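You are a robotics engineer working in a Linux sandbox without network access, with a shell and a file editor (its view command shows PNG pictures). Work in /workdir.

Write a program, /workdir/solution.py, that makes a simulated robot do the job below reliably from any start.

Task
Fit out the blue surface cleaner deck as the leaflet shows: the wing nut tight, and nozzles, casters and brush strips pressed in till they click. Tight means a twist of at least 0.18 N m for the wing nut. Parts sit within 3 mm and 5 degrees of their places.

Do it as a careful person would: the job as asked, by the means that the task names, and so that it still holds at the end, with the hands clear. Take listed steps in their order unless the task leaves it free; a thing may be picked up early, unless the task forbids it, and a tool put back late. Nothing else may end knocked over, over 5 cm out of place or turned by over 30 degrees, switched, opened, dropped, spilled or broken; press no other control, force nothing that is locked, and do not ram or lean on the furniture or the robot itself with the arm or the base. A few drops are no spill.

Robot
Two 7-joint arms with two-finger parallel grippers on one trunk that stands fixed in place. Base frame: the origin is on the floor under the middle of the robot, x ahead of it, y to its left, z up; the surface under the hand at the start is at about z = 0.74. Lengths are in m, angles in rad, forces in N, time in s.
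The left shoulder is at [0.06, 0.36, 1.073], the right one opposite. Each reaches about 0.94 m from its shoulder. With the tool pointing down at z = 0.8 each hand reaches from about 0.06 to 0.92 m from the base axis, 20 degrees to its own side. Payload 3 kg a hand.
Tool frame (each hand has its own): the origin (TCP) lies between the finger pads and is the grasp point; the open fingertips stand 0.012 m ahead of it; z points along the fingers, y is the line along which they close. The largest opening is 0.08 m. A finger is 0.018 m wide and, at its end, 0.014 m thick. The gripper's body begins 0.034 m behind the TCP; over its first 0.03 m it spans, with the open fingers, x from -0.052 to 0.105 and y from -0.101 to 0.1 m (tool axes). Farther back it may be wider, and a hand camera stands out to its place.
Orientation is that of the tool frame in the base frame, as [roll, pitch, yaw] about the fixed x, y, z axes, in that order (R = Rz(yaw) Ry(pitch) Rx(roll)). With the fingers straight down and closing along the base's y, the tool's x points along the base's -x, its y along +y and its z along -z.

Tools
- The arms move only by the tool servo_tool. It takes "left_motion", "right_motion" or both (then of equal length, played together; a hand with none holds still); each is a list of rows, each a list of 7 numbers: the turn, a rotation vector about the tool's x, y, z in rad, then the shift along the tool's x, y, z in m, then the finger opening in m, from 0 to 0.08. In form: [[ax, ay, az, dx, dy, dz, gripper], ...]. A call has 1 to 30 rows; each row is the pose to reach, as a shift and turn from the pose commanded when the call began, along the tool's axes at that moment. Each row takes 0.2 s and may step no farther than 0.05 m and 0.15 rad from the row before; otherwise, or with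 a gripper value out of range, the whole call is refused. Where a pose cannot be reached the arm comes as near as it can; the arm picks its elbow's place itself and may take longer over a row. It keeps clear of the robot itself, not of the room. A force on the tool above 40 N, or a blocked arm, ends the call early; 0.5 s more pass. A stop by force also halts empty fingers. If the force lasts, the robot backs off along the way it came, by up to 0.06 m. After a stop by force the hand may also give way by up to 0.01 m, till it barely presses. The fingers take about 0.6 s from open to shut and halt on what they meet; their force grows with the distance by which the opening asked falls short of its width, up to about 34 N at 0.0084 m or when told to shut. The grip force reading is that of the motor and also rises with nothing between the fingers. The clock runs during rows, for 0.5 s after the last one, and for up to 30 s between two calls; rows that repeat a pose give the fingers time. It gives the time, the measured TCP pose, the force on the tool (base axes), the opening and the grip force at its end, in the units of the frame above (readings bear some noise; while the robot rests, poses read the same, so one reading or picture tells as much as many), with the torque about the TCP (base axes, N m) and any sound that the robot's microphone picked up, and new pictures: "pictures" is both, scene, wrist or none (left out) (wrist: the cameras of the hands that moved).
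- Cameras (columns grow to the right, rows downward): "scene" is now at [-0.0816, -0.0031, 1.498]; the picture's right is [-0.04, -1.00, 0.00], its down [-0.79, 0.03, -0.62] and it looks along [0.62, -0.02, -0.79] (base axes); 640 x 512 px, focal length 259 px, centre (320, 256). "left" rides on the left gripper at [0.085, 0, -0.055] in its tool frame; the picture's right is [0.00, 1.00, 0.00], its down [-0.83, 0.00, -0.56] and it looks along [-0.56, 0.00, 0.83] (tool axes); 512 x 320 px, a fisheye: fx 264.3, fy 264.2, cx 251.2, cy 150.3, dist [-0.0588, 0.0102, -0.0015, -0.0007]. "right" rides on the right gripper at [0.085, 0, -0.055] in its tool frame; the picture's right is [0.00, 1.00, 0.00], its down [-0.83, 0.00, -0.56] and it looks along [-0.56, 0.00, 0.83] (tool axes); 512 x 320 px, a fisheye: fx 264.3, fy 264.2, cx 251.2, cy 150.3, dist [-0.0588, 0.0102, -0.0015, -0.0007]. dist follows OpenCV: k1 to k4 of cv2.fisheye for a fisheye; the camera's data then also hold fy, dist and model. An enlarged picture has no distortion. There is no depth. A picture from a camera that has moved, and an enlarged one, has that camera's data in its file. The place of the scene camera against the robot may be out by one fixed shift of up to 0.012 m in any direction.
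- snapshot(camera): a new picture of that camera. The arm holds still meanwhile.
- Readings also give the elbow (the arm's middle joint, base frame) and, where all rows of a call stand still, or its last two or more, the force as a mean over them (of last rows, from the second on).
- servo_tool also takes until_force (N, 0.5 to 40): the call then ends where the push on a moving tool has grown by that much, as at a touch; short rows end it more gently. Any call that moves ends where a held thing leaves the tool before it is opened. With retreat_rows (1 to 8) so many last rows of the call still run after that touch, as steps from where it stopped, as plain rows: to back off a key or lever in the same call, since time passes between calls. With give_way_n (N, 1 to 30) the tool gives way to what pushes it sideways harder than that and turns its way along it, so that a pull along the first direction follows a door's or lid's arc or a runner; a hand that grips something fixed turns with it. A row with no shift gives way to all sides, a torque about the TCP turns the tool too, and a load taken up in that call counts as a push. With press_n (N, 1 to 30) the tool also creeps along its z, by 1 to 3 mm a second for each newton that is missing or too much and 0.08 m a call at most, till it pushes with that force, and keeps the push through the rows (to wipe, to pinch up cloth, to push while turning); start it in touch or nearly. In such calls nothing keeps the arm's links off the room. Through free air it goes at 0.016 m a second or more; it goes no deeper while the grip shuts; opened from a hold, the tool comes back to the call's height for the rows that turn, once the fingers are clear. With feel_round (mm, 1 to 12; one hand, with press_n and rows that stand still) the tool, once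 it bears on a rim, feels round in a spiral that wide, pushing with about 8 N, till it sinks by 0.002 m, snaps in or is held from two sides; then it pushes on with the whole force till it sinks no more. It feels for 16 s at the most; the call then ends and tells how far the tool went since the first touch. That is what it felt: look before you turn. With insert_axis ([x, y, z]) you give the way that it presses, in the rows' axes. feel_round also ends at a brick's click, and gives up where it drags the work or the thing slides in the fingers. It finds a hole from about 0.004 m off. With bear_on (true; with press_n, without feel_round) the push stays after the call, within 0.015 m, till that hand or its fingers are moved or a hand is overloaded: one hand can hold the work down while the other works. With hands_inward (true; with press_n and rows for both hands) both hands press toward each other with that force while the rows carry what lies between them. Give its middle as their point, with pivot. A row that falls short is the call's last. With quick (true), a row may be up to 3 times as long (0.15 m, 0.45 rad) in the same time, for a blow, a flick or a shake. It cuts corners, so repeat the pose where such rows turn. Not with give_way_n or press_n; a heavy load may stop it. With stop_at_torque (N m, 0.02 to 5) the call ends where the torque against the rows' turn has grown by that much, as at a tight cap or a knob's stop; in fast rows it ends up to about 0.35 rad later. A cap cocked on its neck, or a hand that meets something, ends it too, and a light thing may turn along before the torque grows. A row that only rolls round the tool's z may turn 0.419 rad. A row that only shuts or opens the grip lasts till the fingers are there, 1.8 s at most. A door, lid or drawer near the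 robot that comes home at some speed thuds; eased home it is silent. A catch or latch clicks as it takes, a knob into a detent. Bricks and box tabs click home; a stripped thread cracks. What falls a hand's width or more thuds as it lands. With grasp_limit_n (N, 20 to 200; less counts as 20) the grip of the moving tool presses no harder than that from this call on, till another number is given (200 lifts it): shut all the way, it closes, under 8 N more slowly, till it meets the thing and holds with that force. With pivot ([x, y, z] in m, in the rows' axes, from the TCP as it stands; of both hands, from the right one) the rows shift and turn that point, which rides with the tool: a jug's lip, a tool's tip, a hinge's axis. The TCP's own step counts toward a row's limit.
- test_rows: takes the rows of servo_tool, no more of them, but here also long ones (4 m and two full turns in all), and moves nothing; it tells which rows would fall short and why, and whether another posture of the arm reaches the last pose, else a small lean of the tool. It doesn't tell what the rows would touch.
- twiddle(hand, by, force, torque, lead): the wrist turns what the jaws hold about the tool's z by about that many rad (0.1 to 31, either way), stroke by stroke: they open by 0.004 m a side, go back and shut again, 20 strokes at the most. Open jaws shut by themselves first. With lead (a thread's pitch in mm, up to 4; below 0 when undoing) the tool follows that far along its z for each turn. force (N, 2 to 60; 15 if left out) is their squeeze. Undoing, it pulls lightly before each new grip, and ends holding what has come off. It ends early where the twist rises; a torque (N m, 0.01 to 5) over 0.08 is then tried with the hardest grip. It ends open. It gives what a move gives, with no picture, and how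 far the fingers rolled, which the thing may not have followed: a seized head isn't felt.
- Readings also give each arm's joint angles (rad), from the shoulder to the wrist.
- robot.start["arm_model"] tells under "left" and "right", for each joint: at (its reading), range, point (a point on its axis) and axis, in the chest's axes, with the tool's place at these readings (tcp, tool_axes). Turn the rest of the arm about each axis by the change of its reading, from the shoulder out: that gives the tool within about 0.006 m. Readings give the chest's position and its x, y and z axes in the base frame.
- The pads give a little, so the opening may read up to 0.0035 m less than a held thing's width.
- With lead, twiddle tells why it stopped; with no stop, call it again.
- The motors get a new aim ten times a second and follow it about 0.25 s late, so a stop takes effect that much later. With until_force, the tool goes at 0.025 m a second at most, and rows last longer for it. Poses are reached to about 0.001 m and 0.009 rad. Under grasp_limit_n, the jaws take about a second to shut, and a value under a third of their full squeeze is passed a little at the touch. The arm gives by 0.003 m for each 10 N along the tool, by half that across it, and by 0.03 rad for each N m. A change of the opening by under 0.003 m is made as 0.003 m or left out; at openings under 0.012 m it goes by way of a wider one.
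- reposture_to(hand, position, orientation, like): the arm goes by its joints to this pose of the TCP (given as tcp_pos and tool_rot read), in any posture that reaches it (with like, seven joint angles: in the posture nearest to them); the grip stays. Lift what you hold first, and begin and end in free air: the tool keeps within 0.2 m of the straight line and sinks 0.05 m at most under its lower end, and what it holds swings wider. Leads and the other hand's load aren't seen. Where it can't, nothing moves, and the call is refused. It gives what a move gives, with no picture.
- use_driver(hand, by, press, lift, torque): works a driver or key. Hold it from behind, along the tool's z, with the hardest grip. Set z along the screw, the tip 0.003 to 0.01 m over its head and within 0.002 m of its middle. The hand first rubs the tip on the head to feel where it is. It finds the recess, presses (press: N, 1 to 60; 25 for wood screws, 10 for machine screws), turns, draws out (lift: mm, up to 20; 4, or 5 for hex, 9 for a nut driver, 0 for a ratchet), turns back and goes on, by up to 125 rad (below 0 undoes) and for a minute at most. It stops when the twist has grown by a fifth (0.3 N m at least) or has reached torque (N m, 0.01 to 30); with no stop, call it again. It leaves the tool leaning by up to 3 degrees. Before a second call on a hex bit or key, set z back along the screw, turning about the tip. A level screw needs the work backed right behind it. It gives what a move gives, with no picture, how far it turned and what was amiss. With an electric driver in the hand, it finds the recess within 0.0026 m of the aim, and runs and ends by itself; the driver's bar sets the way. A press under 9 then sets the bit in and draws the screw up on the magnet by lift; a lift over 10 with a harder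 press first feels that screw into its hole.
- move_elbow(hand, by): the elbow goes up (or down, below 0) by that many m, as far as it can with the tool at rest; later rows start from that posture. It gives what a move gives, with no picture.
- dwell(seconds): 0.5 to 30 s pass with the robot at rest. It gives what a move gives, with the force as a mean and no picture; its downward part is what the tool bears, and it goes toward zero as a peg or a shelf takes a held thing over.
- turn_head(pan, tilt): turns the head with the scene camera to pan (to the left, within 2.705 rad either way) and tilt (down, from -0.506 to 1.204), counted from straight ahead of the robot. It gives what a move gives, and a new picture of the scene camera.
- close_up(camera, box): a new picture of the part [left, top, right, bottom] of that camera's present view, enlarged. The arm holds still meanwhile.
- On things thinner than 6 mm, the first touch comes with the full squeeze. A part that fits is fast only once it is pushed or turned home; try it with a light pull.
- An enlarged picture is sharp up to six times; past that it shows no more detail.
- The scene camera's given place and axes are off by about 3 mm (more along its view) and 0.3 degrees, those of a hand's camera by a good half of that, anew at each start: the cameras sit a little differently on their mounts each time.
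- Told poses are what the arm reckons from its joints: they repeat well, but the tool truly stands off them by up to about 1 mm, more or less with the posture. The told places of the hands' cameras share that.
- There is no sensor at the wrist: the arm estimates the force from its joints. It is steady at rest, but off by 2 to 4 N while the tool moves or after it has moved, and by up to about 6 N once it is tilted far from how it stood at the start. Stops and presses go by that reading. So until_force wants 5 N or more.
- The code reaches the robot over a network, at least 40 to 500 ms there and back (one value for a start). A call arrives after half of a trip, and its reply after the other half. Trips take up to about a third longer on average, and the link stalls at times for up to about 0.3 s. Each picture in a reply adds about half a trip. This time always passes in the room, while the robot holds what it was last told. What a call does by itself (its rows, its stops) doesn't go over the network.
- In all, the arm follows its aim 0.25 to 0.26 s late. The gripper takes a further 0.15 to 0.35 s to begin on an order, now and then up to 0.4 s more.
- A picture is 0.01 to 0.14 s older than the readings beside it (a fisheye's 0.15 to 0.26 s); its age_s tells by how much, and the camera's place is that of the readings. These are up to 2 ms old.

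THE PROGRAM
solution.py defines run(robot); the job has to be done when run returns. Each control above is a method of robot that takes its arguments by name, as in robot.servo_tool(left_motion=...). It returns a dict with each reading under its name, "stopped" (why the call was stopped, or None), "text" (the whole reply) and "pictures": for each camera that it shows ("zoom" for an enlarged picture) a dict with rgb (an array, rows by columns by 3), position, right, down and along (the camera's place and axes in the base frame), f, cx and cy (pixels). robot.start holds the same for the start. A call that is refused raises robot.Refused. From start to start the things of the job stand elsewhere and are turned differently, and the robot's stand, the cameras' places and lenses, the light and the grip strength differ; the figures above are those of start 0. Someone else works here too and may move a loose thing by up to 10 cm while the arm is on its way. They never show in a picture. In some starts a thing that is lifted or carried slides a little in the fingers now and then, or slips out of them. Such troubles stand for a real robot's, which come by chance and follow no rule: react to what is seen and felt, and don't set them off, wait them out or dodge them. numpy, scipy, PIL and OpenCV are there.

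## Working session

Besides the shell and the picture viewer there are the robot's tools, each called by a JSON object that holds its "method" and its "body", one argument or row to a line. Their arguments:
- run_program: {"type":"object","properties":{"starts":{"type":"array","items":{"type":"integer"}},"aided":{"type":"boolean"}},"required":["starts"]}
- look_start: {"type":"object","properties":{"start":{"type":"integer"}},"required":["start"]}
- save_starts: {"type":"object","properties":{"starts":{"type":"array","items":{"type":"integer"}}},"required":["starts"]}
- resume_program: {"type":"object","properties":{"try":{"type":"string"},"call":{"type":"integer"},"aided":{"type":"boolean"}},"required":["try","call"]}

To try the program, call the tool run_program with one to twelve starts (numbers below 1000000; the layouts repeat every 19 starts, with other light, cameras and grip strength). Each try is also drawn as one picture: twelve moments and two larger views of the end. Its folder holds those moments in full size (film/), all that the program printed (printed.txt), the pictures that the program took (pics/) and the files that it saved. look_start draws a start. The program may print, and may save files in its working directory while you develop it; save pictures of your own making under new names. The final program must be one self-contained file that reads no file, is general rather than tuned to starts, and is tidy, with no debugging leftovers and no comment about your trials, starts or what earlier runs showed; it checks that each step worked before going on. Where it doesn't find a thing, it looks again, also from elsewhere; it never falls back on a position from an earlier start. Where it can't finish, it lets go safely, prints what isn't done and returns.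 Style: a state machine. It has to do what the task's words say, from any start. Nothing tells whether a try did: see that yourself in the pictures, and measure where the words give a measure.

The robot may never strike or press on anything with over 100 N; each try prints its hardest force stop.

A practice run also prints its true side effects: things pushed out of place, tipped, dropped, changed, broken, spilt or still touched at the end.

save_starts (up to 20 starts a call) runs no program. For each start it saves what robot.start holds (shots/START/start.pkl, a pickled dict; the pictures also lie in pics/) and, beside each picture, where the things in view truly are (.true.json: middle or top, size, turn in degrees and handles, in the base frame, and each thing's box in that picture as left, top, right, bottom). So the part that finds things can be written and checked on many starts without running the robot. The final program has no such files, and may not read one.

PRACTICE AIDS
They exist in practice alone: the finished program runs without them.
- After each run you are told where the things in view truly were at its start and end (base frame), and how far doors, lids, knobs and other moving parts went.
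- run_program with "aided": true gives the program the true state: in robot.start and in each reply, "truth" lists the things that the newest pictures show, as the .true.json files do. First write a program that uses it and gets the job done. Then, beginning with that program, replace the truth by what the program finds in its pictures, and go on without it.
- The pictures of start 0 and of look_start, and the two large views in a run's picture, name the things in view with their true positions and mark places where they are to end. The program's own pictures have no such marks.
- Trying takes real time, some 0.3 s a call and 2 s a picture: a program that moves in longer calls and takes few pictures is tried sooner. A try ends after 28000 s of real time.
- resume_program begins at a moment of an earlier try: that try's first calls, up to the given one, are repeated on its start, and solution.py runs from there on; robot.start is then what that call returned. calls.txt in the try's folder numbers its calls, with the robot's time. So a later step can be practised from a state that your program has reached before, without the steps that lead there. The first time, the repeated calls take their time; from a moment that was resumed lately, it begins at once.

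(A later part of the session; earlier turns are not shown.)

View /workdir/v/a.png

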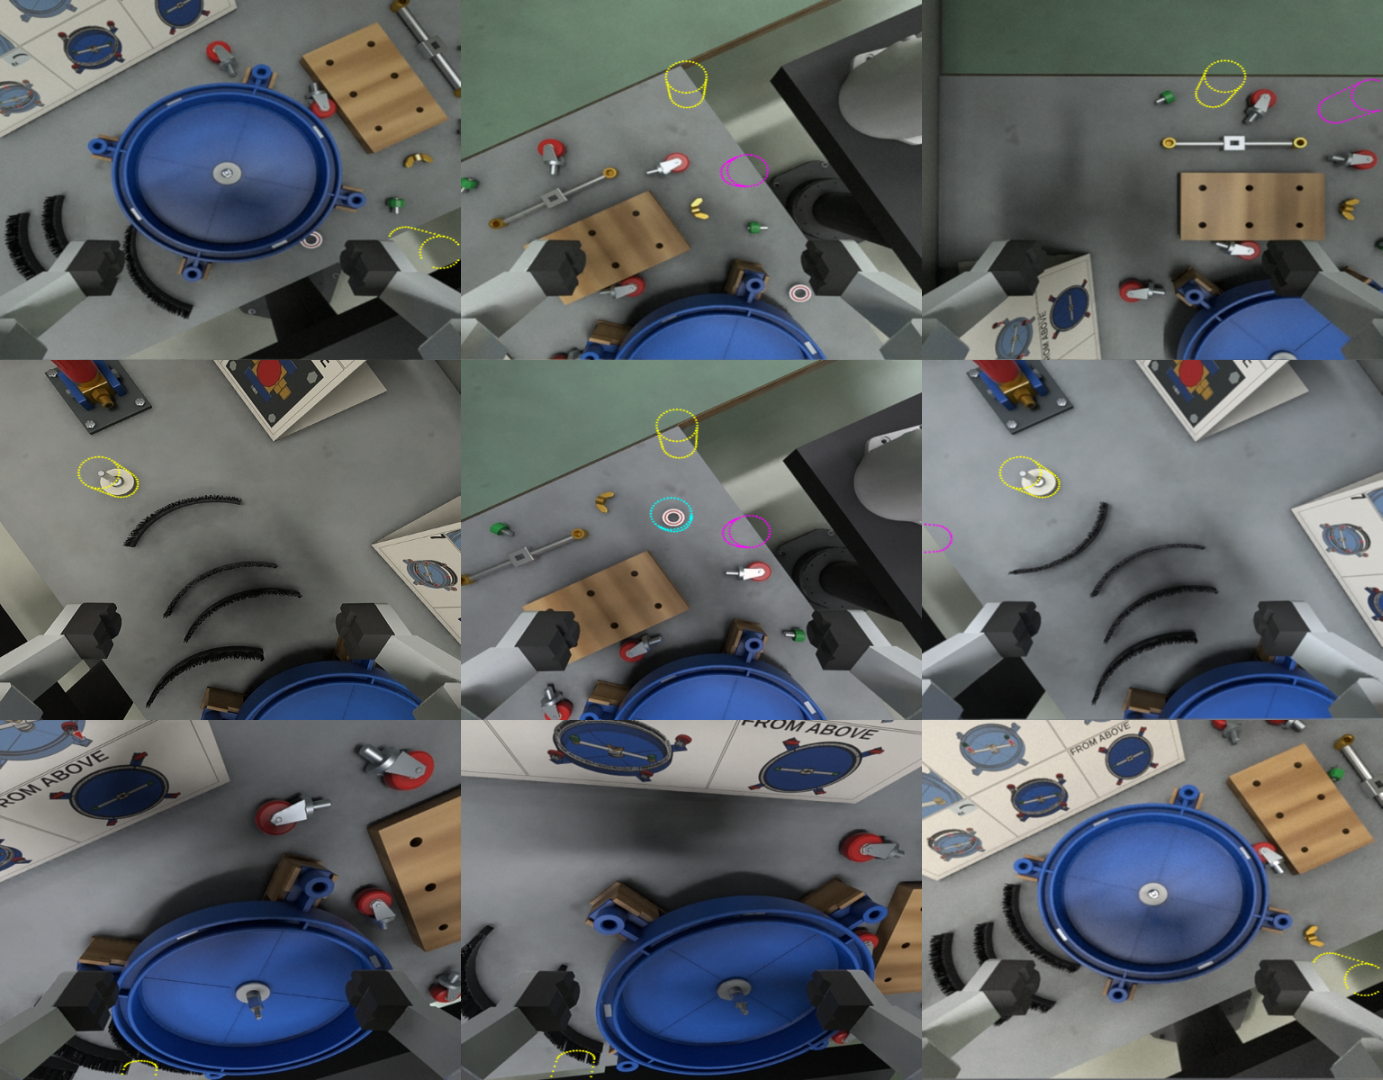

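```bash
cd /workdir; wc -l dev/p*.py solution.py; ls runs | tail -8; cat dev/p8_bench.py
```

```text
   245 dev/p1_geom.py
   151 dev/p2_shapes.py
   177 dev/p3_fit.py
   219 dev/p3_more.py
   116 dev/p4_arm.py
   156 dev/p5_rig.py
   193 dev/p6_room.py
   261 dev/p7_plan.py
   421 dev/p8_bench.py
   651 dev/p9_job.py
  2716 solution.py
  5306 total
047_start3
048_start3
049_start19
049_start21
049_start23
049_start24
049_start25
049_start26


# ---------------------------------------------------------------- what is known of the bench

PARTS = {"bearing": 1, "bar": 1, "nut": 1, "nozzle": 2, "caster": 4, "strip": 4}
LOOK_ALIKES = (("block",), ("strip",), ("caster", "bearing"), ("bar", "nut"), ("nozzle",))


def symmetric_turns(period):
    return [turn(Z, k * period * DEG) for k in range(360 // period)]


class Bench:
    """The things on the bench, as far as the pictures have shown them."""

    def __init__(self, rig):
        self.rig, self.things, self.deck, self.cradle = rig, [], None, None
        self.hints, self.footprint = [], []

    @property
    def holder(self):
        """The hand that holds the deck aside, if one does."""
        return next((hand for hand, load in self.rig.loads.items() if load.thing is self.deck), None)

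    @property
    def middle(self):
        """The point of the bench under the spindle of the deck in its cradle."""
        return self.cradle.pose[:3, 3]

    @property
    def assembly(self):
        return [self.deck] + [thing for thing in self.things if thing.fitted]

    def every(self, *kinds):
        return [thing for thing in self.things if thing.kind in kinds]

    def loose(self, *kinds):
        return [thing for thing in self.every(*kinds or PARTS) if not thing.fitted]

    def lacks(self, *kinds):
        return any(len(self.every(kind)) < PARTS.get(kind, 1) for kind in kinds)

    def add(self, kind, pose):
        thing = Thing(kind, pose)
        self.things.append(thing)
        self.footprint += [thing.centre[:2]] if kind in PARTS else list(carry(pose, thing.shape.corners)[:, :2])
        return thing

    def forget(self, thing):
        if thing in self.things:
            self.things.remove(thing)

    def room(self, *but):
        clouds = [thing.cloud() for thing in self.things if thing not in but]
        return Room(TABLE, clouds + (self.rig.clouds(self.holder) if self.holder else []))

    def bare_room(self):
        """The room with no loose parts in it, and with the deck in its cradle."""
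        home = self.cradle.pose @ inverse(self.deck.pose)
        return Room(TABLE, [thing.cloud() for thing in self.things if thing.kind not in ("deck", *PARTS)]
                    + [carry(home, thing.cloud()) for thing in self.assembly])

    def move_deck(self, pose):
        change = pose @ inverse(self.deck.pose)
        for thing in self.assembly:
            thing.pose = change @ thing.pose

    def overhang(self, cloud):
        """How far points that lie lower than the deck reach in under it."""
        return 0.137 - norm((cloud - self.middle)[:, :2]).min() if cloud[:, 2].mean() < TABLE + 0.04 else -np.inf

    def view(self, hand, point, radius, *but):
        """An enlarged picture; it knows what stands in the way."""
        view = self.rig.look(hand, point, radius)
        view.screens = self.rig.screens() + [(thing.shape, thing.pose) for thing in self.things if thing not in but
                                             and (thing.fitted or thing.kind in ("deck", "cradle", "block", "leaflet"))]
        return view

    def head_view(self, picture, point, radius):
        whole = View(picture, camera_pose(picture))
        zoom = self.rig.enlarge("scene", whole.project(point), radius * whole.scale(point) * np.array([1, 0.8]))
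        return View(zoom, whole.pose, self.rig.screens())

    def find_deck(self, pan, tilt):
        """Finds the deck roughly with the head's camera, and the leaflets that stand in a row behind it."""
        picture = self.rig.call("turn_head", pan=pan, tilt=tilt)["pictures"]["scene"]
        whole, looks = View(picture, camera_pose(picture)), LOOKS["deck"]
        for pixel, area in whole.blobs(looks.colour, TABLE + looks.mark[2]):
            point = whole.on_level(pixel, TABLE + looks.mark[2])
            if not self.deck and looks.areas[0] / 2 < area < looks.areas[1] and norm(point[:2]) < 1.1:
                view = self.head_view(picture, point, 0.4)
                fit = looks.search(view, view.project(point), [TABLE], 0.06)
                if fit.merit > looks.least:
                    self.deck, self.cradle = self.add("deck", fit.pose), self.add("cradle", fit.pose)
        for aside in (0, 0.66) if self.deck else ():
            point = self.deck.pose[:3, 3] + [0.29, aside, LOOKS["leaflet"].mark[2]]
            view = self.head_view(picture, point, 0.48)
            fit = LOOKS["leaflet"].search(view, view.project(point), [TABLE], 0.14)
            if fit.merit > LOOKS["leaflet"].least:
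                self.add("leaflet", fit.pose)

    def refit(self, thing, views, slack):
        """Fits a known thing anew, and tells whether it showed well enough for that."""
        looks = LOOKS[thing.kind]
        fit = looks.settle(thing.pose, views, slack)
        if fit.merit > looks.least:
            thing.pose = fit.pose
        return fit.merit > looks.least

    def confirm(self, hand, thing):
        """Fits a loose part anew from close by, unless the deck hides it; tells whether it may still be there."""
        standing = thing.pose[2, 2] > 0.995 and thing.pose[2, 3] < TABLE + 4 * MM
        looks = LOOKS[thing.kind] if standing else close_looks(thing.kind)
        view = self.view(hand, thing.centre, min(thing.shape.radius, 0.1) + 0.02)
        if view.shows(thing.cloud()[::7], thing.shape).mean() < 0.25:
            return True
        fit, pixel = looks.settle(thing.pose, [view], 6 * MM), view.project(carry(thing.pose, looks.mark))
        if fit.merit < 0.75 and thing.shape.radius < 0.06:
            other = looks.search(view, pixel, self.floors(view, pixel), 0.01)
            fit = other if other.merit > fit.merit + 0.08 else fit
        if fit.score < 0.35 or looks.paint_share(fit.pose, view)[0] < 0.2:
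            return False
        thing.pose = fit.pose
        return True

    def measure_deck(self, hand):
        """Fits the deck from above.  Its x is to be the long side of the key, and points to the right if it can."""
        deck, looks = self.deck, LOOKS["deck"]
        view = self.view(hand, deck.centre, 0.21)
        fit = looks.search(view, view.project(carry(deck.pose, looks.mark)), [TABLE], 0.03)
        if fit.merit < looks.least:
            raise Setback("the deck does not show from above")
        poses = sorted((fit.pose @ quarter for quarter in symmetric_turns(90)), key=lambda pose: pose[1, 0])
        view = self.view(hand, carry(fit.pose, (0, 0, 0.07)), 0.04, deck)
        fits = [Fit(SHAPES["spindle"], pose, [view], [0.002] * 3 + [3 * MM, 3 * MM, 0.3 * MM], (4, 2, 1, 0.5))
                for pose in poses[:2]]
        deck.pose = self.cradle.pose = poses[int(fits[1].score > fits[0].score + 0.05)]

    def follow_deck(self, views):
        """Fits the deck, however it leans and is turned, near where it was let go: first its rim, then its lugs."""
        deck, looks = self.deck, LOOKS["deck"]

        def best(guesses, *reaches):
            fits = (Fit(deck.shape, guess, views, [0.2] * 3 + [0.03] * 3, (*reaches, 3, 1.5, 1)) for guess in guesses)
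            return max(fits, key=lambda fit: fit.score)

        guesses = [shift(*offset) @ deck.pose for offset in cuboid((0, -0.03, 0.03), (0, -0.03, 0.03), (0, -0.04))]
        guesses += [looks.search(view, view.project(carry(deck.pose, looks.mark)), [TABLE + 0.015], 0.1).pose for view in views]
        pose = best(guesses + [best(guesses, 24, 12, 6).pose]).pose
        pose = pose @ turn(Z, yaw_of(inverse(pose) @ deck.pose))
        fit = best(pose @ turn(Z, yaw * DEG) for yaw in np.arange(-45, 45, 1.5))
        if fit.score < 0.3:
            raise Setback("the deck does not show where it was let go")
        self.move_deck(fit.pose)

    def cradled(self):
        distance, angle = gap_between(self.deck.pose, self.cradle.pose)
        return distance < 6 * MM and angle < 2 * DEG and abs(self.deck.pose[2, 3] - TABLE) < 2.2 * MM

    def floors(self, view, pixel):
        """The heights of what a thing at that pixel may rest on."""
        floors = [TABLE]
        for thing in self.every("block", "deck"):
            height, half = (22, (70, 110)) if thing.kind == "block" else (DECK_FLOOR, (120, 120))
            local = carry(inverse(thing.pose), view.on_level(pixel, TABLE + (height + 12) * MM))
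            if np.all(np.abs(local[:2]) < np.array(half) * MM):
                floors.append(TABLE + height * MM)
        return floors

    def has_room(self, kind, pose):
        """Whether a thing at that pose leaves the deck and the other things their room."""
        cloud = carry(pose, SHAPES[kind].cloud[::len(SHAPES[kind].cloud) // 300 + 1])
        heights = cloud[norm((cloud - self.middle)[:, :2]) < 0.119, 2] - TABLE - DECK_FLOOR * MM
        if cloud[:, 2].min() < TABLE - 4 * MM or heights.min(initial=0) < -4 * MM and heights.max() > 2 * MM:
            return False
        for thing in self.things:
            if thing.kind != "clutter" and norm(thing.centre - cloud[0]) < thing.shape.radius + 0.2:
                local = carry(inverse(thing.pose), cloud)
                depth = 1.5 * MM * (-1 if thing.kind == kind else 1)
                inside = np.any([solid.holds(local, depth) for solid in thing.shape.solids], axis=0)
                if inside.mean() > (0.2 if thing.kind in ("block", kind) else 0.04):
                    return False
        return True

    def plausible(self, kind, fit):
        looks = LOOKS[kind]
        if fit.merit < looks.least or fit.seen < (0.7 if looks.shape.radius > 0.06 else 0.4):
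            return False
        return self.has_room(kind, fit.pose) and (kind != "strip" or looks.spill(fit.pose, fit.matches[0].view) < 0.2)

    def identify(self, hand, wide, pixel, kinds):
        """Tells what a patch of colour belongs to, from enlarged pictures of it."""
        point, floors, found = wide.on_level(pixel, TABLE + 0.015), self.floors(wide, pixel), []
        close = self.view(hand, point, 0.055) if kinds[-1] in ("bearing", "nut", "nozzle") else None
        for kind in kinds:
            looks, shape = LOOKS[kind], SHAPES[kind]
            if shape.radius < 0.06:
                fit = looks.search(close, close.project(point), floors, 0.016)
            else:
                fit = looks.search(wide, pixel, floors, 0.012 if close else 0.06)
                if fit.merit > 0.7 * looks.least:
                    view = self.view(hand, carry(fit.pose, shape.centre), shape.radius + 0.025)
                    view.known = wide.known
                    fit = looks.search(view, view.project(carry(fit.pose, looks.mark)), floors, 0.012 if close else 0.035)
            if self.plausible(kind, fit):
                found.append((fit.merit - looks.least, kind, fit.pose))
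            elif fit.merit > 0.7 * looks.least and all(norm(point - hint) > 0.06 for hint in self.hints):
                self.hints.append(point)
        if found:
            self.add(*max(found, key=lambda option: option[0])[1:])

    def peer(self, hand, point, kind):
        """Looks for a part by its outline alone, for in deep shade its colour does not show."""
        view = self.view(hand, point, 0.1)
        fit = LOOKS[kind].search(view, view.project(point), [TABLE], 0.08)
        if self.plausible(kind, fit):
            self.add(kind, fit.pose)

    def explained(self, view, colour):
        """The pixels of the hands, and of the known things that bear a colour."""
        known = [(thing.shape, thing.pose) for thing in self.things if thing.kind == "leaflet" or colour == "white"
                 or thing.kind in LOOKS and LOOKS[thing.kind].colour == colour]
        return np.any([view.outline(shape, pose, 7 * MM) for shape, pose in known + self.rig.screens()], axis=0)

    def unexplained(self, view, colour, areas):
        """The middle pixels of the patches of a colour that belong to nothing known."""
        skip = self.explained(view, colour)
        for thing in self.every("deck", "cradle", "block") if colour == "black" else ():
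            skip |= view.outline(thing.shape, thing.pose, 12 * MM)
        for pixel, area in view.blobs(colour, TABLE + 0.015, skip):
            point = view.on_level(pixel, TABLE + 0.015)
            if areas[0] < area < areas[1] and np.all(np.abs(point - self.middle - 0.05 * X)[:2] < (0.3, 0.6)):
                yield pixel

    def stray(self, kind, views):
        """The fit of a part that lies anyhow, if views from several sides show one."""
        looks = close_looks(kind)
        strange = [view.masks[looks.colour] & ~self.explained(view, looks.colour) for view in views]
        strange = [cv2.morphologyEx(np.uint8(mask), cv2.MORPH_OPEN, np.ones((2, 2))) > 0 for mask in strange]
        fit = looks.anyhow(views, strange, lambda pose: self.has_room(kind, pose))
        if fit and kind == "bearing" and fit.pose[2, 2] < 0:
            fit.pose = fit.pose @ turn_about(looks.shape.centre, np.pi * X)
        return fit

    def notice(self, hand):
        """Brings the list of things up to date with all that a hand camera shows."""
        wide = self.view(hand, carry(self.rig.camera(hand), 0.3 * Z), 1)
        for leaflet in self.every("leaflet"):
            self.refit(leaflet, [wide], 0.016)
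        for thing in self.loose(*PARTS, "block"):
            share, count = LOOKS[thing.kind].paint_share(thing.pose, wide)
            if count > len(thing.shape.paint) / 4 and share < 0.1:
                looks = LOOKS[thing.kind]
                fit = looks.settle(thing.pose, [self.view(hand, thing.centre, thing.shape.radius + 0.03)], 6 * MM)
                if fit.seen > 0.7 and fit.merit < 0.7 * looks.least:
                    self.forget(thing)
        for kinds in LOOK_ALIKES:
            tried = []
            areas = min(LOOKS[kind].areas[0] for kind in kinds), max(LOOKS[kind].areas[1] for kind in kinds)
            while len(tried) < 12 and self.lacks(*kinds):
                wide.known = [(thing.shape, thing.pose) for thing in self.things]
                fresh = [pixel for pixel in self.unexplained(wide, LOOKS[kinds[0]].colour, areas)
                         if all(norm(pixel - old) > 6 for old in tried)]
                if not fresh:
                    break
                tried.append(fresh[0])
                self.identify(hand, wide, fresh[0], kinds)
        for pixel in self.unexplained(wide, "white", (600 * MM ** 2, 4000 * MM ** 2)):
            point = wide.on_level(pixel, TABLE + 0.015)
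            if self.room().gap(point[None], 0.06) > 0.04:
                self.things.append(Thing("clutter", shift(*point[:2], TABLE)))

    def free_spots(self, hand, away):
        """Places on the bench, among the things that were found on it, the roomiest and handiest first."""
        hull = ConvexHull(self.footprint)
        grid = cuboid(*(np.arange(low, high, 0.01) for low, high in zip(hull.min_bound, hull.max_bound)), (TABLE,))
        grid = grid[(grid[:, :2] @ hull.equations[:, :2].T + hull.equations[:, 2]).max(axis=1) < -0.015]
        room = np.min([cKDTree(thing.cloud()[:, :2]).query(grid[:, :2])[0] - 0.02 * (thing.kind in ("deck", "leaflet"))
                       for thing in self.things + [Thing("deck", self.cradle.pose)]], axis=0)
        merit = (np.minimum(room, 0.08) - 0.08 * norm(grid - [0.5, 0.15 * self.rig.arms[hand].side, TABLE])
                 + np.minimum(norm(grid - away), 0.1))
        spots = []
        for spot in grid[np.argsort(-merit)][:1500]:
            if all(norm(spot - other) > 0.05 for other in spots):
                spots.append(spot)
        return spots[:16]


# ---------------------------------------------------------------- getting about

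GATE = TABLE + 0.24


class Pilot:
    """Takes a hand and its load from place to place, clear of everything.

    It keeps a list of the poses at which a hand has failed, so that they are not planned again.
    """

    def __init__(self, rig, bench):
        self.rig, self.bench, self.failed = rig, bench, []

    def meeting_point(self):
        return [np.clip(self.bench.middle[0] - 0.06, 0.45, 0.56), 0, GATE]

    def room(self, hand):
        return Room(TABLE, [thing.cloud() for thing in self.bench.things] + self.rig.clouds(OTHER[hand]))

    def clearance(self, hand, room, tool):
        clearance, load = room.hand_room(tool, self.rig.width(hand)), self.rig.loads.get(hand)
        if load:
            cloud = carry(tool @ inverse(load.grip.pose), load.thing.shape.cloud[::4])
            clearance = min(clearance, room.gap(cloud) - 2 * MM, cloud[:, 2].min() - TABLE)
        return clearance

    def follow(self, hand, room, start, joints, goal, margin=-0.02):
        """The posture at the end of the straight way to the goal, if that is clear and within reach."""
        distance, angle = gap_between(start, goal)
        count = int(max(distance / 0.02, angle / 0.15)) + 1
        least = min(self.clearance(hand, room, start), self.clearance(hand, room, goal), 7 * MM) - 1.5 * MM
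        for k in range(1, count + 1):
            tool = blend(start, goal, k / count)
            (joints,), (reached,) = self.rig.arms[hand].track(joints[None], tool, margin)
            if not reached or self.clearance(hand, room, tool) < least:
                return None
        return joints

    def gates(self, hand, room, pose, joints, margin=-0.02):
        """Ways from the pose out into free air: the poses on the way, and the posture at the last one."""
        home = unit((self.rig.arms[hand].shoulder - pose[:3, 3]) * [1, 1, 0])
        for higher, back, pull in itertools.product((0, 0.08), (0, 0.08), (0, 0.06, 0.13, 0.22)):
            corner = backed(pose, back)
            gate = shift(*pull * home) @ raised(corner, max(GATE - corner[2, 3], 0) + higher)
            posture = self.follow(hand, room, pose, joints, corner, margin)
            if posture is not None and self.clearance(hand, room, gate) > 0.018:
                posture = self.follow(hand, room, corner, posture, gate, margin)
                if posture is not None:
                    yield [corner, gate][not back:], posture

    def swing_clear(self, hand, room, start, end):
        """Whether the arm can go from one posture to the other by its joints."""
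        arm, other = self.rig.arms[hand], OTHER[hand]
        postures = np.linspace(start, end, int(np.abs(end - start).max() / 0.07) + 3)
        tools = arm.chain(postures)[2]
        apart = cKDTree(link_points(self.rig.arms[other], self.rig.joints(other))).query(link_points(arm, postures))[0]
        return (tools[:, 2, 3].min() > GATE - 0.07 and apart.min() > min(2 * LINK_RADIUS, apart[[0, -1]].min() - 0.01)
                and room.arm_clear(arm, postures[1:-1]).all()
                and all(self.clearance(hand, room, tool) > 0.012 for tool in tools))

    def vias(self, hand, start, end):
        """Easy postures high over the bench, ever farther from the middle of the direct way."""
        arm, spread = self.rig.arms[hand], np.linspace(0.15, 1, 4000)[:, None]
        postures = (start + end) / 2 + spread * np.random.default_rng(0).standard_normal((len(spread), 7))
        offset = arm.chain(postures)[2][:, :3, 3] - [0.5, 0.1 * arm.side, GATE + 0.12]
        good = np.all(np.abs(offset) < (0.2, 0.45, 0.12), axis=1) & (arm.room(postures) > 0.2) & (arm.strain(postures) < 2)
        return postures[good][:60]

    def rest(self, hand):
        """The pose and posture in which an arm waits, out of the other's way."""
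        arm = self.rig.arms[hand]
        pose = shift(0.3, 0.68 * arm.side, TABLE + 0.34) @ DOWN
        postures = arm.postures(pose)
        return pose, postures[arm.strain(postures).argmin()]

    def travel(self, hand, pose, joints):
        if OTHER[hand] not in self.rig.loads:
            self.park(OTHER[hand])
        self.failed.append((hand, pose))
        self.go(hand, pose, joints)
        self.failed.pop()

    def go(self, hand, pose, joints):
        rig, arm = self.rig, self.rig.arms[hand]
        room, here, now = self.room(hand), rig.tool(hand), rig.joints(hand)
        if gap_between(here, pose)[0] < 0.15:
            posture = self.follow(hand, room, here, now, pose)
            if posture is not None and np.abs(posture - joints).max() < 0.5:
                return rig.glide(hand, pose)
        outs = list(self.gates(hand, room, here, now)) or list(self.gates(hand, room, here, now, -0.6))
        ins = list(self.gates(hand, room, pose, joints))
        pairs = sorted(itertools.product(range(len(outs)), range(len(ins))), key=sum)
        routes = itertools.chain(((a, b, []) for a, b in pairs[:30]),
                                 ((a, b, [via]) for a, b in pairs[:3] for via in self.vias(hand, outs[a][1], ins[b][1])))
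        for a, b, vias in routes:
            (way_out, first), (way_in, last) = outs[a], ins[b]
            postures = [first, *vias, last]
            if all(self.swing_clear(hand, room, *ends) for ends in zip(postures, postures[1:])):
                if gap_between(here, way_out[-1])[0] > 5 * MM:
                    rig.glide(hand, *way_out)
                for via in vias:
                    rig.swing_to(hand, arm.chain(via)[2], via)
                rig.swing_to(hand, way_in[-1], last)
                return rig.glide(hand, *way_in[-2::-1], pose)
        raise Setback(f"the {hand} arm finds no clear way")

    def park(self, hand):
        pose, joints = self.rest(hand)
        if gap_between(self.rig.tool(hand), pose)[0] > 0.03:
            self.go(hand, pose, joints)

    def aim(self, point, eye):
        """Brings the camera of a free hand to about that eye, looking at the point; tells which hand it is."""
        rig, room, options = self.rig, self.bench.room(), []
        for pull in (0, 0.1, 0.2):
            for hand in (hand for hand in HANDS if hand not in rig.loads):
                arm = rig.arms[hand]
                at = eye + pull * unit((arm.shoulder - eye) * [1, 1, 0])
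                for roll in symmetric_turns(30):
                    tool = shift(*at) @ swing(-Z, unit(point - at)) @ roll @ DOWN @ inverse(rig.mount[hand])
                    postures = arm.postures(tool)
                    if len(postures) and room.hand_room(tool, OPEN) > 0.012:
                        costs = arm.strain(postures) + 0.05 * np.sum((postures - rig.joints(hand)) ** 2, axis=1)
                        costs += 99 * ~room.arm_clear(arm, postures) - 1.5 * arm.side * (point - self.bench.middle)[1]
                        options.append((costs.min(), hand, tool, postures[costs.argmin()]))
            for cost, hand, tool, joints in sorted(options, key=lambda option: option[0])[:1]:
                if cost < 8:
                    self.travel(hand, tool, joints)
                    if rig.opening[hand] < OPEN:
                        rig.stay(hand, opening=OPEN)
                    return hand
        return None
```

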